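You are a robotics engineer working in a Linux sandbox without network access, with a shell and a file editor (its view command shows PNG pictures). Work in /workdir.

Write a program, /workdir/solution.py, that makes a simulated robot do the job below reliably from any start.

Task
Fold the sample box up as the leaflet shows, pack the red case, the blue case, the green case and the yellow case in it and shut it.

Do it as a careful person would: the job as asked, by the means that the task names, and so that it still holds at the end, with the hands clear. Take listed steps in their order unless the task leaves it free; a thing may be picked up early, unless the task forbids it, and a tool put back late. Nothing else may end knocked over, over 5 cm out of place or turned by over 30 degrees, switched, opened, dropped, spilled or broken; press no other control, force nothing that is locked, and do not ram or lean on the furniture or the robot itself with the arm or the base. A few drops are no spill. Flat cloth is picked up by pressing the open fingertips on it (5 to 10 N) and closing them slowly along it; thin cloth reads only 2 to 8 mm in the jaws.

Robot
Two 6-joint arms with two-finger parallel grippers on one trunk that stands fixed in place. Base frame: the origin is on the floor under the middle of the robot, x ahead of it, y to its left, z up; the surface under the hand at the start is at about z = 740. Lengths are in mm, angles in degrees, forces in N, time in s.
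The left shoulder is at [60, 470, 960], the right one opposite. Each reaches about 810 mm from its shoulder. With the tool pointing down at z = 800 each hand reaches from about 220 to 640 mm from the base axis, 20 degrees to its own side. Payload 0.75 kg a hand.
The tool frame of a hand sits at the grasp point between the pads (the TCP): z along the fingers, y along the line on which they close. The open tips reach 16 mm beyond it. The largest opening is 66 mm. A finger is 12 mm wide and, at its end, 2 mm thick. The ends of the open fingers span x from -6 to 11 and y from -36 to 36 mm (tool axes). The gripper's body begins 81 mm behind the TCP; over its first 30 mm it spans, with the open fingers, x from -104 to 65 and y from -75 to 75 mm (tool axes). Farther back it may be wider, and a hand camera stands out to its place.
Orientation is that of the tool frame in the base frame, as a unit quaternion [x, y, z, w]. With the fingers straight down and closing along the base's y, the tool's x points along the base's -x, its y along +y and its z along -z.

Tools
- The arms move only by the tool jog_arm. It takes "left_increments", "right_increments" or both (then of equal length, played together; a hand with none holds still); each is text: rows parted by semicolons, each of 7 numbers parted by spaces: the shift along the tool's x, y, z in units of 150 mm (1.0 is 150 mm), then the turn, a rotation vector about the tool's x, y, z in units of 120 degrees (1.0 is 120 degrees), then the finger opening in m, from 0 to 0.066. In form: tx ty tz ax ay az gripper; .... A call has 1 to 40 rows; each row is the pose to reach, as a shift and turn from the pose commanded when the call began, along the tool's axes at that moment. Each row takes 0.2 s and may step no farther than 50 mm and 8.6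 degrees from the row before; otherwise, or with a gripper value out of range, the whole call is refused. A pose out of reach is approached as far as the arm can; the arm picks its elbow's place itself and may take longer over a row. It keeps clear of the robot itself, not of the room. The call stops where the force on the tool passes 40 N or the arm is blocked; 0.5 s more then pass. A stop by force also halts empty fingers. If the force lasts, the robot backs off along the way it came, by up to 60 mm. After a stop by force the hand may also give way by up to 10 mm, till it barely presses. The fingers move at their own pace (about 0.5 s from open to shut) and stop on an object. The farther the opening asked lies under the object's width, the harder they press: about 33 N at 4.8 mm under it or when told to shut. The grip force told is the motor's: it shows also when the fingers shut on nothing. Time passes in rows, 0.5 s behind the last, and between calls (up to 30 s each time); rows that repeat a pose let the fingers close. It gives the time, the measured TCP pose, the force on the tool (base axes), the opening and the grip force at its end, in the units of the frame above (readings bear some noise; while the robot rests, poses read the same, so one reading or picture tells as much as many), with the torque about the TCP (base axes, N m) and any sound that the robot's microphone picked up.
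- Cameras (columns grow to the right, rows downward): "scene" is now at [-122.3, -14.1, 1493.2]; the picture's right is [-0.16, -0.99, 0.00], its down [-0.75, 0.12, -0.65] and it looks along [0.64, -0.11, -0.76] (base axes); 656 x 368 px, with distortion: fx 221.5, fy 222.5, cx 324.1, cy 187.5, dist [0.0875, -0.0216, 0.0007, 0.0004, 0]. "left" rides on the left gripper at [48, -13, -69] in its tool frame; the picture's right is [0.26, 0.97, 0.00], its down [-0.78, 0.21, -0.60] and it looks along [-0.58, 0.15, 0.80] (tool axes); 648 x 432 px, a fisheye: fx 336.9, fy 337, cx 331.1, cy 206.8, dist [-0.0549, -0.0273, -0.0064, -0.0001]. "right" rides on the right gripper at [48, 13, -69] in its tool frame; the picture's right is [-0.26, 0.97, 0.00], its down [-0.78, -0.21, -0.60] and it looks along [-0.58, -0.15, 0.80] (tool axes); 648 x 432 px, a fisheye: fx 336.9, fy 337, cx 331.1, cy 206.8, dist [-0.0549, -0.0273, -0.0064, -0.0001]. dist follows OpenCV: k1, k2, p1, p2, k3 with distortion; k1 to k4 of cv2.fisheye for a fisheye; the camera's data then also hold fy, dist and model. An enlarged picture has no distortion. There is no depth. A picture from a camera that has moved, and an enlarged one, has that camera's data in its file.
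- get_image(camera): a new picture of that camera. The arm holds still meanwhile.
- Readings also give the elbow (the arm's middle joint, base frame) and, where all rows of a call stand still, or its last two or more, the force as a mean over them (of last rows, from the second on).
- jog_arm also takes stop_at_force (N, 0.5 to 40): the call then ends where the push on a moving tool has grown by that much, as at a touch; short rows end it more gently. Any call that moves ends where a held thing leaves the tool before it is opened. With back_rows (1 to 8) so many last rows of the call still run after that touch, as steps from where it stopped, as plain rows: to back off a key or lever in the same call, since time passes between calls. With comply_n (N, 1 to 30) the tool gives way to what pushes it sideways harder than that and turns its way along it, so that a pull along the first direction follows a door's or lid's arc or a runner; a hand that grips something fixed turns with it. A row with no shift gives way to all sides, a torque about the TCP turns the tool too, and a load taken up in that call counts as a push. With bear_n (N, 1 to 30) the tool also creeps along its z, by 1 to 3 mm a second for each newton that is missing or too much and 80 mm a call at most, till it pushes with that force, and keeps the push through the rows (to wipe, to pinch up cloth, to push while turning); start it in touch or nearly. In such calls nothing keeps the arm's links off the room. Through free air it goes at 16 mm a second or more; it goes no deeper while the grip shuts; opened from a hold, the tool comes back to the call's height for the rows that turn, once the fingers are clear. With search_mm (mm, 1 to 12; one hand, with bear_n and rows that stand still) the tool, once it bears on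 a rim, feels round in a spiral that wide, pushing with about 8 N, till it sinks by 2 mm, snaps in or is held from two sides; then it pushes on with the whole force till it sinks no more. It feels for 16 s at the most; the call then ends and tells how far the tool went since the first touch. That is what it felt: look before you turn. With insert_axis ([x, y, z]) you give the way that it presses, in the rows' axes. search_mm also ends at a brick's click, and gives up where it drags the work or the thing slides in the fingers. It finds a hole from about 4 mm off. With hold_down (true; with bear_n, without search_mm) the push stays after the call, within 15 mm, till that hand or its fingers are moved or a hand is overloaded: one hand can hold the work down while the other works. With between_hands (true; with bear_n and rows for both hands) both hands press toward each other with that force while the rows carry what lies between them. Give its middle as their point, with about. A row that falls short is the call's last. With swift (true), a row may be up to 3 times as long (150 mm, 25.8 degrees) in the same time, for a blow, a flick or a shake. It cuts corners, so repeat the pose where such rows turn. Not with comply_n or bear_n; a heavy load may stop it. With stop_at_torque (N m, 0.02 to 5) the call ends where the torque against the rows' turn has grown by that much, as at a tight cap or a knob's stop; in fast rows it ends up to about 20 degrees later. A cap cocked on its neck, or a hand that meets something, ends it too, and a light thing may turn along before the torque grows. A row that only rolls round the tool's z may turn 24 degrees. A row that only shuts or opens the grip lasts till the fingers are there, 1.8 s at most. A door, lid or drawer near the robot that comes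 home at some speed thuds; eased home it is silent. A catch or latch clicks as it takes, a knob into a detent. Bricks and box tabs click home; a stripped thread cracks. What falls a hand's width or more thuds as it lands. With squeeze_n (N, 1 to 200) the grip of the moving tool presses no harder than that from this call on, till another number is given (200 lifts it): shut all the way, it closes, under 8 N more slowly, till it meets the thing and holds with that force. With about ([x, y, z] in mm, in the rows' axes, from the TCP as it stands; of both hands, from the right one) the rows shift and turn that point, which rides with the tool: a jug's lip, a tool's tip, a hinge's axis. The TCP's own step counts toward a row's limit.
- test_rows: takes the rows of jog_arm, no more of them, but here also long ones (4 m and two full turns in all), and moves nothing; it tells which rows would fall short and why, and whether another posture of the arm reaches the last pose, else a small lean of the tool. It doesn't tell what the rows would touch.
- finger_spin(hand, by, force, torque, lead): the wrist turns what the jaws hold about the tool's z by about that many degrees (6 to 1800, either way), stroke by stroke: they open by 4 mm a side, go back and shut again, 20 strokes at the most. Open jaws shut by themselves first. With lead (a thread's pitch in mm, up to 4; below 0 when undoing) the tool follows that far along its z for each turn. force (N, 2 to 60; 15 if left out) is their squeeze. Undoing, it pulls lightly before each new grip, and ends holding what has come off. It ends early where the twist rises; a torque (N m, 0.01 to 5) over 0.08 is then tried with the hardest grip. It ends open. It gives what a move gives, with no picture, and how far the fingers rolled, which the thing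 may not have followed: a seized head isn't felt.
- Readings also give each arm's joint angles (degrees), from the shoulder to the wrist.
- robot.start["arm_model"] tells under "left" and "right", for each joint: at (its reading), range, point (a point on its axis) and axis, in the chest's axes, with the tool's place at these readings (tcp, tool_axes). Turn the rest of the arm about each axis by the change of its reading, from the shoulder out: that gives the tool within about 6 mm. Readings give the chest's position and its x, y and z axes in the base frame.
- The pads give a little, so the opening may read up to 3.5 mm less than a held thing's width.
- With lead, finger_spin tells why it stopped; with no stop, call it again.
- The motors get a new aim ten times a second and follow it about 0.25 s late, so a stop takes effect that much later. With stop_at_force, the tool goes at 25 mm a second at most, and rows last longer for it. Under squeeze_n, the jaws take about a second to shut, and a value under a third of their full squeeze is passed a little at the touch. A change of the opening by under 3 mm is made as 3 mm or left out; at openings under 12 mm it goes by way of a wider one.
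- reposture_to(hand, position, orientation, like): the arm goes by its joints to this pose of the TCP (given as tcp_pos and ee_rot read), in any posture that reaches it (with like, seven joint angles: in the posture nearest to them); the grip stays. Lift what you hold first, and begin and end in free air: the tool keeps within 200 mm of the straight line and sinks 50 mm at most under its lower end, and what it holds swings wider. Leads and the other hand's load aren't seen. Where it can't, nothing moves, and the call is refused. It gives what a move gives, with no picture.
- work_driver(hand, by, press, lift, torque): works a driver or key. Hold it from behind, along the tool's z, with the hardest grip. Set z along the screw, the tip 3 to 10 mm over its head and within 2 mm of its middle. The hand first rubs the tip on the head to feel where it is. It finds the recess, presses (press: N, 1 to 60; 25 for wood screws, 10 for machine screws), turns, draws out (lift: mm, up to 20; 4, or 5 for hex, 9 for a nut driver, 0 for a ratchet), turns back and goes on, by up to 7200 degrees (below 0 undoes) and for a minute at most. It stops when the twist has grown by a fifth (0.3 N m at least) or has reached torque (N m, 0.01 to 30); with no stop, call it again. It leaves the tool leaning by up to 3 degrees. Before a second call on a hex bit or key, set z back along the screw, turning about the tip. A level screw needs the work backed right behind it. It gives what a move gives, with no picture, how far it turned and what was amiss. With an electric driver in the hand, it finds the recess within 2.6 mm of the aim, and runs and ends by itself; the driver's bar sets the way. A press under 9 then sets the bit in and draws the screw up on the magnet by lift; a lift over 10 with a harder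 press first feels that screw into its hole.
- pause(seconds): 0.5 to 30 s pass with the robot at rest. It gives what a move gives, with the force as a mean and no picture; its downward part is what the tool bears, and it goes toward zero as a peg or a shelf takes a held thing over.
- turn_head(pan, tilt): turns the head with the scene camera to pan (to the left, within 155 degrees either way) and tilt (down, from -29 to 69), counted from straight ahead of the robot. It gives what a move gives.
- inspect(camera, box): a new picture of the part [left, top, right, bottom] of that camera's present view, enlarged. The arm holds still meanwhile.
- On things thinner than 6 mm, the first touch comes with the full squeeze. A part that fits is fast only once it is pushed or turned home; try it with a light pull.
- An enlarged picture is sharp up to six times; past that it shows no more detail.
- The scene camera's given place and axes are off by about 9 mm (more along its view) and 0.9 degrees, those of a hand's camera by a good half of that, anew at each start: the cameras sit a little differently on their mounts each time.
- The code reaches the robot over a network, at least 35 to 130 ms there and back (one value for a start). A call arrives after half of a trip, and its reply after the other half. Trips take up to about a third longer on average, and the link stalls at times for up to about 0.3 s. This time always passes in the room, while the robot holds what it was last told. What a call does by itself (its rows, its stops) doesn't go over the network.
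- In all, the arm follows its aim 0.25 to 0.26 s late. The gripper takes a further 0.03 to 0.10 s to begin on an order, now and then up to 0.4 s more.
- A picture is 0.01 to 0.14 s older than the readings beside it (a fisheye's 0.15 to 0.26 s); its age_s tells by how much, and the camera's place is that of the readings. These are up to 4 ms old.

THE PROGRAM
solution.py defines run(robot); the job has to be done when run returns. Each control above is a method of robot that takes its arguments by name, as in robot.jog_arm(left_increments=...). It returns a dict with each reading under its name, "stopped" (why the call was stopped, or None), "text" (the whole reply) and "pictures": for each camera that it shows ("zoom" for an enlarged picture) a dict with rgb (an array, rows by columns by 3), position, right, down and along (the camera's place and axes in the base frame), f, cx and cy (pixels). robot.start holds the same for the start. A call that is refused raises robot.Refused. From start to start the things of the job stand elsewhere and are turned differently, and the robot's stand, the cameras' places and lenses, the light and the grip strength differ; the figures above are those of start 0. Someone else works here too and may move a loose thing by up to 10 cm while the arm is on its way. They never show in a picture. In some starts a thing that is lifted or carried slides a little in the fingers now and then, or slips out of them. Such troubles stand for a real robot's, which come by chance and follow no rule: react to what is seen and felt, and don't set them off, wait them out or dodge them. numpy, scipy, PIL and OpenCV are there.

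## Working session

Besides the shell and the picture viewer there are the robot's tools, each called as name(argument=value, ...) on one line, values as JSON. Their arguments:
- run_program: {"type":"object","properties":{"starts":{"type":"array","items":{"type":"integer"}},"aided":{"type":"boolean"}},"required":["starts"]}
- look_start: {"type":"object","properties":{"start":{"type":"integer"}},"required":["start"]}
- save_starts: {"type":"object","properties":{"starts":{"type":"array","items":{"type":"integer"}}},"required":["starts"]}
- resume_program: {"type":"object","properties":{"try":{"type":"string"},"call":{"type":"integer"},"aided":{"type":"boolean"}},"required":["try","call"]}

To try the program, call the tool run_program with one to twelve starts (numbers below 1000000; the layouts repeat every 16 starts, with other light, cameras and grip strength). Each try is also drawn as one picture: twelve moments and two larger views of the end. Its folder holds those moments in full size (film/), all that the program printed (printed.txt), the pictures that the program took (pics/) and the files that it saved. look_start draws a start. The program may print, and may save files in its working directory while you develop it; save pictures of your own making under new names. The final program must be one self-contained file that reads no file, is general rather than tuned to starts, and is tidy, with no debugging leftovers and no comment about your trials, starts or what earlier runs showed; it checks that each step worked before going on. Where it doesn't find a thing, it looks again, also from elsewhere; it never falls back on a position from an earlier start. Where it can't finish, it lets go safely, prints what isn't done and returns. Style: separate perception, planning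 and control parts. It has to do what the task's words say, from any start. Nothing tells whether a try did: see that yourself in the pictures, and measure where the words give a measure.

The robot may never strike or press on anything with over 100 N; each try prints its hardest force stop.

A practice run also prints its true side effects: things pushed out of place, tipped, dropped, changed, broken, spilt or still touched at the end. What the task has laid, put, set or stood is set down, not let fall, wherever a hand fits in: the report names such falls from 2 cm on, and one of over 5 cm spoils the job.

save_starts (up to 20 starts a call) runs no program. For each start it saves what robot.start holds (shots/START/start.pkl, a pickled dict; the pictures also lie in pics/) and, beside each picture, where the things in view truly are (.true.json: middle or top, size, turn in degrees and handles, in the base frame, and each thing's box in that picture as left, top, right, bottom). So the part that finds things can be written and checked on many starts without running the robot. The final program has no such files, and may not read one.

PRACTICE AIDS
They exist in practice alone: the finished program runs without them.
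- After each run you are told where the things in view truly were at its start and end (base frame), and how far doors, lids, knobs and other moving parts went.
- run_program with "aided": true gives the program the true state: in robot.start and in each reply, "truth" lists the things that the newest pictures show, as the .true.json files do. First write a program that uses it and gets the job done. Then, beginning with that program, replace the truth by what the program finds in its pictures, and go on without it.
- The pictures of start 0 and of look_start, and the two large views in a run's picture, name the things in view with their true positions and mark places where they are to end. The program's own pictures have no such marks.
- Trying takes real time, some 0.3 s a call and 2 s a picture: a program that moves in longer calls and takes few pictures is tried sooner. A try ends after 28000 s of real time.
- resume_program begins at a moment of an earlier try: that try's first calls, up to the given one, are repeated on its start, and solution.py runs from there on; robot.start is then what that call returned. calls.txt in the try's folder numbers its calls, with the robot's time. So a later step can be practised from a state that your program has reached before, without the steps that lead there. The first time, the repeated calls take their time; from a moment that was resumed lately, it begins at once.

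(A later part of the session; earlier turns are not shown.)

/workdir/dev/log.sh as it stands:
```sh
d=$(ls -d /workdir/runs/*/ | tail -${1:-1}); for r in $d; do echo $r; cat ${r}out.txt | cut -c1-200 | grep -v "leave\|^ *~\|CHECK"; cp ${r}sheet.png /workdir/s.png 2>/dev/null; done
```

```bash
cd /workdir; dev/log.sh
```

```text
/workdir/runs/097_start5/
   r up tip [-4.   1.4 41.9] off [0.2 1.4 0.9] F [-0.2 -0.9 -0.4] w 15.6 2.7  [86.3, 56.5, 86.2, [368.0, -44.0]]
   r pinch tip [-3.8  0.4 40.4] off [ 0.4  0.4 -0.6] F [-2.3  4.2  0. ] w 12.9 8.9  [87.4, 55.9, 95.3, [368.0, -44.0]]
   r z37 tip [-4.1  0.4 36.3] off [ 0.1  0.4 -0.7] F [-0.   1.  14.3] w 9.9 12.0  [89.3, 70.8, 102.8, [368.0, -44.0]]
   r z32 tip [-4.2  0.5 36.1] off [0.  0.5 4.1] F [ 2.4 -1.4 18.4] w 9.9 11.8  [89.5, 70.7, 102.9, [368.0, -44.0]]
   r z27 tip [-4.3  0.6 34.3] off [-0.1  0.6  7.3] F [ 1.6 -1.7 20.9] w 9.9 12.7  [89.6, 70.5, 103.1, [368.0, -44.0]]
   r z22 tip [-4.4  0.8 30.9] off [-0.2  0.8  8.9] F [ 2.4 -2.2 21.5] w 10.5 13.5  [89.6, 70.4, 103.3, [368.0, -44.0]]
   r z16 tip [-4.8  1.4 26.5] off [-0.6  1.4 10.5] F [ 4.6 -3.7 24.1] w 10.8 15.9  [89.7, 70.3, 103.5, [368.0, -44.0]]
   r open tip [-5.8 -2.2 12.4] off [-1.6 -2.2 -3.6] F [-1.7  0.6  1.8] w 18.0 0.4  [88.8, 71.2, 97.9, [368.0, -44.0]]
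   r up tip [-5.  -0.7 40.8] off [-0.8 -0.7 -0.2] F [-2.5  0.7 -3.9] w 15.0 3.4  [87.3, 59.6, 91.0, [368.0, -44.0]]
   r pinch tip [-4.2 -1.9 38.6] off [-0.  -1.9 -2.4] F [ 1.  -2.7  0.9] w 9.0 11.7  [90.0, 59.0, 115.1, [368.0, -44.0]]
   r z37 tip [-4.2 -2.2 36.5] off [-0.  -2.2 -0.5] F [-0.6  1.6 15.7] w 8.7 12.5  [90.1, 67.6, 112.3, [368.0, -44.0]]
   r z32 tip [-4.4 -2.2 33.8] off [-0.2 -2.2  1.8] F [ 0.8 -0.8 19.2] w 9.0 13.4  [90.1, 68.6, 111.4, [368.0, -44.0]]
   r z27 tip [-4.4 -2.1 29.1] off [-0.2 -2.1  2.1] F [ 1.3 -1.2 18.6] w 9.0 13.6  [90.0, 68.9, 111.1, [368.0, -44.0]]
   r z22 tip [-4.5 -1.5 24.3] off [-0.3 -1.5  2.3] F [ 1.5 -0.9 19.3] w 9.0 13.6  [90.0, 69.1, 110.9, [368.0, -44.0]]
   r z16 tip [-4.2 -1.4 18.8] off [-0.  -1.4  2.8] F [ 1.3 -0.1 19.6] w 9.0 14.0  [90.0, 69.3, 110.7, [368.0, -44.0]]
   r open tip [-4.4 -4.7  9.2] off [-0.2 -4.7 -6.8] F [-1.1  1.7  0.5] w 18.0 0.9  [89.2, 70.2, 102.5, [368.0, -44.0]]
```

```bash
cd /workdir; ls; wc -l src/*.py dev/*.py; ls runs | tail -5
```

```text
dev
geo0.py
geo1.py
m1.png
m2.png
out.txt
pics
rect.png
runs
s.png
shots
solution.py
src
src_078
src_089
src_old
start0
true_poses.npy
    93 src/armmodel.py
   113 src/boxmodel.py
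   215 src/control.py
   108 src/geom.py
   651 src/plan.py
   503 src/skills.py
   202 src/track.py
   409 src/vision.py
    22 src/work.py
    24 dev/a1.py
    21 dev/a2.py
    11 dev/a3.py
    21 dev/a4.py
    56 dev/a5.py
    15 dev/base.py
    14 dev/brief.py
    25 dev/data.py
    25 dev/e1.py
    21 dev/e2.py
    41 dev/e3.py
    35 dev/e4.py
    63 dev/flat.py
   149 dev/harness.py
    29 dev/kin.py
    20 dev/p1.py
     9 dev/r1.py
    20 dev/r2.py
    22 dev/r3.py
     9 dev/r4.py
    33 dev/r5.py
    16 dev/r6.py
    19 dev/s1.py
    14 dev/t1.py
    13 dev/t2.py
    23 dev/t3.py
    58 dev/t4.py
    16 dev/t5.py
    13 dev/t6.py
    18 dev/t7.py
    17 dev/v1.py
    23 dev/v2.py
  3209 total
093_start5
094_start5
095_start5
096_start5
097_start5
```

```bash
cd /workdir; cat src/skills.py
```

```text
from plan import *

# ======================================================================================
# Skills
# ======================================================================================


class Cell:
    """The robot, and what its cameras tell."""

    def __init__(self, robot):
        self.robot = robot
        self.estimate = Estimate(robot.start)
        self.motion = Motion(robot, self.estimate)
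        self.hands = self.motion.hands
        self.gains = {}
        self.room = Room(None, {})

    def solids(self):
        return [s for h in self.hands.values() for s in arm_solids(h.name, h.tool, h.width)]

    def picture(self, camera):
        return self.robot.get_image(camera=camera)["pictures"][camera]

    def zoom(self, points, margin=6, name="scene"):
        """An enlarged picture that holds these points of the base frame."""
        whole = self.overview if name == "scene" else self.estimate.hand_view(name, self.hands[name].read)
        pixels = project(whole, apply(inverse(self.estimate.camera(name, whole)), points))
        size = vec(*whole["rgb"].shape[1::-1])
        low = np.clip(pixels.min(0) - margin, 0, size - 60)
        high = np.clip(pixels.max(0) + margin, low + 60, size)
        return self.robot.inspect(camera=name, box=[int(v) for v in (*low, *high)])["pictures"]["zoom"]

    def parked(self):
        return [name for name, hand in self.hands.items() if gap_between(hand.goal, park_pose(name))[0] < 1]

    def corners(self, names=PANELS):
        poses = panel_poses(self.estimate.angles)
        return np.vstack([apply(self.estimate.box @ poses[n], np.c_[PANELS[n][3], np.zeros(len(PANELS[n][3]))])
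                          for n in names])

    def find_box(self):
        est = self.estimate
        self.robot.turn_head(pan=0, tilt=55)
        self.overview = self.picture("scene")
        place, match = find_blank(self.overview, est.camera("scene", self.overview), self.solids())
        est.reset(est.BOX, place, (30, 30, 5))
        zoom = self.zoom(self.corners(), 10)
        fits = []
        middle = vec(0, (FLAP_END_V + INNER_END_V) / 2, 0)
        state = est.x.copy(), est.cov.copy()
        for guess in (place, vec(*apply(on_table(*place), 2 * middle)[:2], wrap(place[2] + 180))):
            est.x, est.cov = state[0].copy(), state[1].copy()
            est.reset(est.BOX, guess, (30, 30, 5))
            fits.append((est.see_box("scene", zoom, self.solids(), (20, 14, 10, 6, 4, 3, 3)), est.x, est.cov))
        print("blank", place, match, [int(f[0][0]) for f in fits])
        _, est.x, est.cov = max(fits, key=lambda f: f[0][0])
        self.gains["scene"] = colour_gains(zoom, est.camera("scene", zoom), est.box)
        self.first_yaw = est.x[est.BOX][2]

    def look_at_table(self):
        """Find the cases, and the first time also whatever else stands on the table."""
        picture = self.zoom(block((190, 800), (-560, 560), (TABLE_Z,)))
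        camera = self.estimate.camera("scene", picture)
        clear = clear_view(picture, camera, self.solids(), 2)
        found = {colour: find_case(picture, camera, self.gains["scene"], colour, clear) for colour in CASE_SPOTS}
        self.room.cases = {colour: case for colour, case in found.items() if case is not None}
        if self.room.distances is None:
            known = [self.corners([name]) for name in PANELS]
            known += [apply(case, block((-24, 24), (-24, 24), (0, 20))) for case in self.room.cases.values()]
            self.room.distances = find_obstacles(picture, camera, clear, known)

    def view(self, name, points):
        picture = self.zoom(points, 13, name)
        camera = self.estimate.camera(name, picture)
        cases = [apply(case, block((-22, 22), (-22, 22), (0, 22))) for case in self.room.cases.values()]
        return View(name, picture, camera, self.gains[name], clear_view(picture, camera, self.solids() + cases, 4), points)

    def observe(self, *hinges, place_only=False):
        """Look where the box lies now and how it is folded; these hinges have been worked on."""
        est = self.estimate
        for _ in range(4):
            before = est.state
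            guesses = likely_states(before, hinges[0]) if hinges else [before]
            points = np.vstack([state_corners(guess) for guess in guesses])
            fit = BoxFit([self.view(name, points) for name in ["scene"] + self.parked()], before)
            est.state = fit.place(before) if place_only else fit.solve(guesses, hinges)
            if np.abs(est.state - before)[:3] @ (1, 1, 3) < 16:
                break
        if len(self.parked()) == 2:
            self.look_at_table()

    def see_case(self, colour, hand):
        picture = self.picture(hand)
        camera = self.estimate.camera(hand, picture)
        return find_case(picture, camera, self.gains[hand], colour, clear_view(picture, camera, self.solids(), 2),
                         self.room.cases[colour][:2, 3])


class Hands(Cell):
    """Moves of the hands that every step is made of."""

    def note(self, *a):
        pass

    def room_at(self, hand, tool, opening, gap=12, cases=()):
        """By how many mm a hand at this pose is farther from the box, the cases and the room than it has to be."""
        points = hand_points(hand, tool, opening)
        return min(box_clearance(apply(inverse(self.estimate.box), points), self.estimate.angles) - gap,
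                   self.room.clearance(np.eye(4)[None], Shadow(points - TABLE_Z * UP, lambda p: p[:, :2]))[0] - 4,
                   *(case_clearance(points, case) - 5 for case in cases))

    def travel(self, hand, tool, grip=None, height=110, **options):
        other = next(h for h in self.hands.values() if h.name != hand)
        others = arm_points(other.name, other.tool, other.width)
        opening = max(self.hands[hand].width, grip or 0)

        def room_at(T):
            return min(self.room_at(hand, T, opening), arms_apart(others, arm_points(hand, T, opening)) - 28)
        poses = find_route(hand, self.hands[hand].goal, tool, height, room_at)
        self.motion.move(hand, Way(poses[0], pace=25), *[Way(T, grip, pace=46) for T in poses[1:-1]],
                         Way(poses[-1], grip, pace=25), free=True, **options)

    def park(self, *hands):
        for hand in hands or sorted(SIDE, key=lambda h: -self.hands[h].tip[2]):
            if gap_between(self.hands[hand].goal, park_pose(hand))[0] > 1:
                self.travel(hand, park_pose(hand), WIDE_OPEN)

    def retreat(self):
        """Let go and get both hands clear, wherever they were stopped."""
        for hand in self.hands.values():
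            self.motion.reposture(hand.name, raised(hand.read, 8))
        for hand in self.hands.values():
            if hand.tip[2] < TABLE_Z + 110:
                opening = min(hand.width + 12, WIDE_OPEN)
                self.motion.move(hand.name, Way(hand.goal, opening, rest=3), Way(hand.goal @ pose((0, 0, -45)), pace=8))
        self.park()

    def calibrate(self, hand):
        """Look at the flat blank from several sides, to learn where the hand and its camera truly are."""
        est, s = self.estimate, SIDE[hand]
        views = [((0, 20 + 40 * s, 45), 20, 0), ((0, 30 * s, 110), 10, 60), ((0, 60 + 60 * s, 120), 15, -60),
                 ((-20, 60 + 130 * s, 90), -10, 0), ((20, 60 * s, 100), 30, 0)]
        for k, (at, lean, roll) in enumerate(views):
            p = apply(est.box, at)
            p[0] = np.clip(p[0], 300, 440)
            poses = [tip_at(p, leaning(bearing(hand, p), lean + more, roll)) for more in (0, 10, 20, 30)]
            T = next((T for T in poses if joint_margin(hand, T) > 3 and self.room_at(hand, T, WIDE_OPEN) > 0), None)
            if T is None:
                print("skip view", k)
                continue
            self.travel(hand, T, WIDE_OPEN, height=90)
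            picture = self.picture(hand)
            if hand not in self.gains:
                m = est.see_fingers(hand, picture, self.hands[hand].width)
                print("fingers", len(m), np.median(np.abs(m)))
                self.gains[hand] = colour_gains(picture, est.camera(hand, picture), est.box)
                continue
            r = est.see_box(hand, picture, self.solids(), (40, 30, 20, 12, 8, 5, 3, 3) if k < 3 else (16, 10, 6, 3, 3))
            print(hand, k, int(r[0]), r[1], est.x[est.PLAY], est.x[est.BOX])
        self.park(hand)

    def survey(self):
        for hand in SIDE:
            self.motion.reposture(hand, park_pose(hand))
        self.find_box()
        self.look_at_table()
        for hand in SIDE:
            self.calibrate(hand)
        self.room.distances = None
        self.look_at_table()
        state = self.estimate.state
        self.estimate.state = BoxFit([self.view(hand, state_corners(state)) for hand in SIDE], state).aim(state)

    def approach(self, stroke):
        way = stroke.first.seen_from(self.estimate.box)
        self.travel(stroke.hand, way.tool, way.grip)

    def aim(self, stroke):
        """Look once more where the box is, and set the hand exactly at the stroke's start."""
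        self.observe(place_only=True)
        self.motion.move(stroke.hand, stroke.first.seen_from(self.estimate.box), free=True)
        self.motion.settle(stroke.hand)

    def do(self, stroke, *runs, part=slice(None), **options):
        for run in runs:
            self.motion.move(stroke.hand, *[way.seen_from(self.estimate.box) for way in stroke.runs[run][part]], **options)
            self.note(stroke, run)


class Handling(Hands):
    """Moving the cases and the box."""

    def packed(self):
        """The poses in the box frame of the cases that lie well within it."""
        poses = {colour: inverse(self.estimate.box) @ case for colour, case in self.room.cases.items()}
        half = CASE_WIDTH / 2
        corners = block((-half, half), (-half, half), (0,))
        return {colour: pose(CARD * UP) @ T for colour, T in poses.items()
                if not distance_to_block(apply(T, corners)[:, :2], vec(-74, -57), vec(74, 62)).any()}

    def carry(self, colour, targets):
        """Take a case to the first of the targets that a hand can take it to. False if there is none."""
        case = self.room.cases[colour]
        others = [T for name, T in self.room.cases.items() if name != colour]
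        move = find_case_move(case, targets, lambda hand, T, opening: self.room_at(hand, T, opening, 4, others))
        if move is None:
            return False
        name, pick, put = move
        hand, back = self.hands[name], pose((0, 0, -60))
        self.travel(name, pick @ back, 62)
        seen = self.see_case(colour, name)
        if seen is not None and np.linalg.norm(seen[:2, 3] - case[:2, 3]) < 20:
            turned = wrap(heading(seen[:, 0]) - heading(case[:, 0]), 90)
            pick = on_table(*seen[:2, 3], heading(case[:, 0]) + turned) @ inverse(case) @ pick
            self.motion.move(name, Way(pick @ pose((0, 0, -28))), free=True)
            self.motion.settle(name)
            self.motion.move(name, Way(pick, pace=8))
            self.motion.move(name, Way(pick, 0, rest=6), squeeze_n=200)
            print("   grip", colour, name, hand.width, hand.tip - apply(pick, TIP))
            if abs(hand.width - CASE_WIDTH + 1) < 4:
                self.travel(name, raised(put, 62), height=70, carrying=True)
                self.motion.move(name, Way(raised(put, 24), pace=12), free=True, carrying=True)
                self.motion.settle(name, carrying=True)
                self.motion.move(name, Way(put, force=(0, 0, -3), pace=5, rest=1), carrying=True)
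                print("   put", hand.width, hand.tip - apply(put, TIP), hand.felt)
            self.motion.move(name, Way(hand.goal, min(hand.width + 12, WIDE_OPEN), rest=4), Way(raised(hand.goal, 25), pace=8))
        self.park()
        self.observe()
        return True

    def set_aside(self, colour, taken=np.zeros((0, 2))):
        """Put a case down within easy reach, out of the way of the box and of the taken points."""
        taken = np.vstack([taken, self.corners()[:, :2]])
        if not self.carry(colour, spare_places(colour, self.estimate.box, taken, self.room)):
            raise Failed(f"no hand reaches the {colour} case")

    def slide_box(self, target):
        """Press on the card and slide it."""
        est = self.estimate
        ends = np.array([est.box, target])
        choices = (task.choice(ends, self.room, 2) for task in slide_tasks(est.angles, self.packed().values()))
        strokes = [stroke for stroke in next(filter(None, choices), ()) if stroke]
        if not strokes:
            raise Failed("no hand can slide the box")
        for stroke in strokes:
            self.approach(stroke)
            self.aim(stroke)
            self.do(stroke, "press")
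        start, presses = est.box, {stroke.hand: stroke.runs["press"][0] for stroke in strokes}
        held = {name: apply(inverse(start), self.hands[name].tip) for name in presses}
        leads = {name: np.zeros(3) for name in presses}
        for _ in range(4):
            short = {name: (apply(target, held[name]) - self.hands[name].tip) * (1, 1, 0) for name in presses}
            if max(np.linalg.norm(v) for v in short.values()) < 3:
                break
            for name, v in short.items():
                leads[name] += v if leads[name].any() else 4 * unit(v)
            self.motion.run({name: [Way(pose(leads[name]) @ target @ way.tool, force=way.force, pace=12)]
                             for name, way in presses.items()})
        tips = [self.hands[name].tip for name in presses]
        marks = list(held.values())
        yaw = heading(tips[1] - tips[0]) - heading(marks[1] - marks[0]) if len(tips) > 1 else heading(start[:, 0])
        est.x[est.BOX] = (*(tips[0] - rz(yaw) @ marks[0])[:2], wrap(yaw))
        print("   slid to", est.x[est.BOX], "for", target[:2, 3], heading(target[:, 0]), len(tips), "hands")
        self.motion.run({name: [Way(est.box @ way.tool, force=(0, 0, -4)), Way(raised(est.box @ way.tool, 15), pace=5)]
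                         for name, way in presses.items()})
        self.park()
        self.observe()

    def arrange(self, task, *later):
        """The worker and the holder for a task. If need be, cases are put out of the way, and the box is
        moved to where the hands reach it, for the later tasks too."""
        for _ in range(12):
            box, angles, room = self.estimate.box, self.estimate.angles, self.room.without(self.packed())
            chosen = task.choice(box[None], room, 4)
            if chosen:
                taken = room.placed(box[None], chosen[0].shadow.low)[0]
                blockers = room.near(taken, 12)
            else:
                target = find_place(task, later, box, angles, room, self.first_yaw)
                way = np.vstack([slide_between(box, [target], f) for f in np.linspace(0.2, 1, 9)])
                rims = room.placed(way, blank_shadow(angles).low)
                taken = np.vstack(rims)
                blockers = room.near(taken, 8) + room.near(rims[-1], 20)
            if blockers:
                self.set_aside(blockers[0], taken)
            elif chosen:
                return chosen
            else:
                self.slide_box(target)
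        raise Failed("the box would not go to where the hands reach it")


class Job(Handling):
    """The steps of the leaflet. Each is tried until the pictures show it done."""

    def until(self, what, done, step, tries, hinges=()):
        for _ in range(tries):
            if done():
                return
            try:
                step()
                self.park()
            except Stopped as stop:
                print("   STOP", stop)
                self.retreat()
            self.observe(*hinges)
        if not done():
            raise Failed(what)

    def angle(self, hinge):
        return self.estimate.angles[hinge]

    def crack(self, hinge, *later):
        """Start a flap that lies flat."""
        stroke, _ = self.arrange(crack_task(hinge), *later)
        self.approach(stroke)
        self.aim(stroke)
        self.do(stroke, "press", squeeze_n=200)
        self.hands[stroke.hand].feel_table()
        self.do(stroke, "tilt", squeeze_n=7.5)
        self.do(stroke, "leave")

    def hold(self, holder):
        self.approach(holder)
        self.aim(holder)
        if "pinch" in holder.runs:
            self.do(holder, "reach")
            self.do(holder, "pinch", squeeze_n=15)
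        self.do(holder, "press")
        if apply(holder.runs["press"][-1].tool, TIP)[2] < 10 and "pinch" not in holder.runs:
            self.hands[holder.hand].feel_table()

    def release(self, worker, holder):
        self.do(worker, "leave")
        self.park(worker.hand)
        self.do(holder, "leave")

    def fold(self, task, *later):
        """Fold a part beyond its place and keep it there a while, so that the crease sets."""
        worker, holder = self.arrange(task, *later)
        self.hold(holder)
        self.approach(worker)
        self.aim(worker)
        self.do(worker, *(run for run in ("fold", "press") if run in worker.runs))
        self.motion.pause(6)
        self.release(worker, holder)

    def fold_flap(self, hinge, *later):
        def step():
            if self.angle(hinge) < 11:
                self.crack(hinge, sweep_task(hinge, self.estimate.angles), *later)
            else:
                self.fold(sweep_task(hinge, self.estimate.angles), *later)
        self.until(f"the {hinge} is not up", lambda: self.angle(hinge) > FLAPS[hinge].enough, step, 10, [hinge])

    def fold_ear(self, ear, *later):
        self.until(f"the {ear} is not in", lambda: self.angle(ear) > (70 if "front" in ear else 86),
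                   lambda: self.fold(ear_task(ear, self.estimate.angles), *later), 4, [ear])

    def stand_front(self):
        sprung = [round(self.angle(hinge)) for hinge in ("front", "top", "inner")]
        worker, holder = self.arrange(roll_task(*sprung) if sprung[0] > 20 else roll_task())
        self.hold(holder)
        self.approach(worker)
        self.aim(worker)
        self.do(worker, "stand", squeeze_n=200)
        return worker, holder

    def crease_top(self):
        worker, holder = self.stand_front()
        self.do(worker, "crease")
        self.motion.pause(3)
        self.do(worker, "back")
        self.park(worker.hand)
        self.do(holder, "leave")

    def roll_front(self):
        worker, holder = self.stand_front()
        self.motion.clicks, self.pressed = 0, False
        self.do(worker, "roll", "swing")
        self.lock_tabs(worker)
        self.release(worker, holder)

    def lock_tabs(self, stroke):
        self.do(stroke, "pinch", squeeze_n=200)
        self.do(stroke, "click", squeeze_n=10)

    def pinch_front(self):
        stroke, _ = self.arrange(Task(pinch_strokes()))
        self.approach(stroke)
        self.aim(stroke)
        self.do(stroke, "reach")
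        self.lock_tabs(stroke)
        self.do(stroke, "leave")
        self.pressed = False

    def press_ridge(self):
        stroke, _ = self.arrange(Task(ridge_strokes()))
        self.approach(stroke)
        self.aim(stroke)
        self.do(stroke, "press", "leave")
        self.seated, self.pressed = self.motion.clicks > 0, True

    def fold_front(self):
        def rolled():
            return self.angle("front") > 80 and self.angle("top") + self.angle("inner") > 165

        def step():
            if rolled():
                self.pinch_front() if self.pressed else self.press_ridge()
            elif self.angle("front") + self.angle("top") + self.angle("inner") < 8:
                self.crack("top", roll_task())
            elif self.angle("top") + self.angle("inner") < 48:
                self.crease_top()
            else:
                self.roll_front()
        self.seated = self.pressed = False
        self.until("the front wall is not locked", lambda: rolled() and self.seated, step, 10, ["front", "top", "inner"])

    def pack(self, colour, *later):
        def step():
            if colour not in self.room.cases:
                raise Failed(f"the {colour} case is not to be seen")
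            side = "left" if (inverse(self.estimate.box) @ self.room.cases[colour])[1, 3] > 0 else "right"
            self.arrange(Task(put_strokes(colour, side)), *later)
            if not self.carry(colour, [self.estimate.box @ packed_pose(colour)]):
                self.set_aside(colour)
        self.until(f"the {colour} case is not packed", lambda: colour in self.packed(), step, 7)

    def raise_back(self):
        """Lift the lid by its flap so that a finger gets under it, and stand the back wall up with it."""
        angles = self.estimate.angles
        clear = keeps_off([{**angles, "back": back} for back in (60, 96)], self.packed().values())
        holders = list(hold_strokes([(0, -30), (0, -10)]))
        scoop = Task(back_strokes(max(angles["back"], 4)), holders, clear)
        if angles["back"] < 3.5:
            worker, holder = self.arrange(Task(lift_strokes(angles["flap"], 40), holders, clear), scoop, lid_task())
            self.hold(holder)
            self.approach(worker)
            self.aim(worker)
            self.do(worker, "pinch", "lift", squeeze_n=200)
        else:
            worker, holder = self.arrange(scoop, lid_task())
            self.hold(holder)
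            self.approach(worker)
            self.aim(worker)
            self.do(worker, "fold")
            self.motion.pause(5)
        self.release(worker, holder)

    def lower_lid(self, hand):
        """Bring the lid to where the edge of its flap is just above the front wall."""
        for _ in range(5):
            self.observe("back", "lid")
            short = 71 - (self.angle("back") + self.angle("lid") - 90)
            print("   lid short", short)
            if abs(short) < 1.3:
                return
            self.motion.move(hand.name, Way(raised(hand.goal, -np.clip(1.3 * short, -6, 6)), force=hand.force, pace=2))

    def close_lid(self):
        worker, holder = self.arrange(lid_task())
        lid, pusher = self.hands[worker.hand], self.hands[holder.hand]
        self.hold(holder)
        self.approach(worker)
        self.aim(worker)
        self.do(worker, "fold")
        self.do(holder, "off")
        self.do(worker, "low")
        self.lower_lid(lid)
        self.do(holder, "brace")
        height = lid.tip[2]
        for k in range(8):
            self.motion.move(lid.name, Way(raised(lid.goal, -4), force=(0, 0, -3), pace=2))
            self.note(worker, "tuck")
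            if height - lid.tip[2] > 12:
                break
            if k >= 3:
                self.motion.move(pusher.name, Way(raised(pusher.goal, 5), force=pusher.force, pace=2))
        self.do(holder, "leave")
        self.do(worker, "press")
        self.motion.pause(3)
        self.do(worker, "leave")

    def shut_lid(self):
        def shut():
            return self.angle("back") > 82 and self.angle("back") + self.angle("lid") > 176
        self.until("the lid is not shut", shut, lambda: self.raise_back() if self.angle("back") < 25 else self.close_lid(),
                   7, ["back", "lid", "flap"])

    def steps(self):
        sides = [crack_task("side-"), crack_task("side+")]
        front = [crack_task("top"), roll_task()]
        lid = [crack_task("wing-"), crack_task("wing+"), crack_task("flap"), lid_task()]
        return ([("side+", lambda: self.fold_flap("side+", sides[0], *front)),
                 ("side-", lambda: self.fold_flap("side-", *front))]
                + [(ear, lambda ear=ear: self.fold_ear(ear, *front)) for ear in ("back ear+", "back ear-", "front ear+", "front ear-")]
                + [("front", self.fold_front)]
                + [(colour, lambda colour=colour: self.pack(colour, *lid)) for colour in CASE_SPOTS]
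                + [(hinge, lambda k=k, hinge=hinge: self.fold_flap(hinge, *lid[k + 1:])) for k, hinge in enumerate(("wing-", "wing+", "flap"))]
                + [("lid", self.shut_lid)])
```

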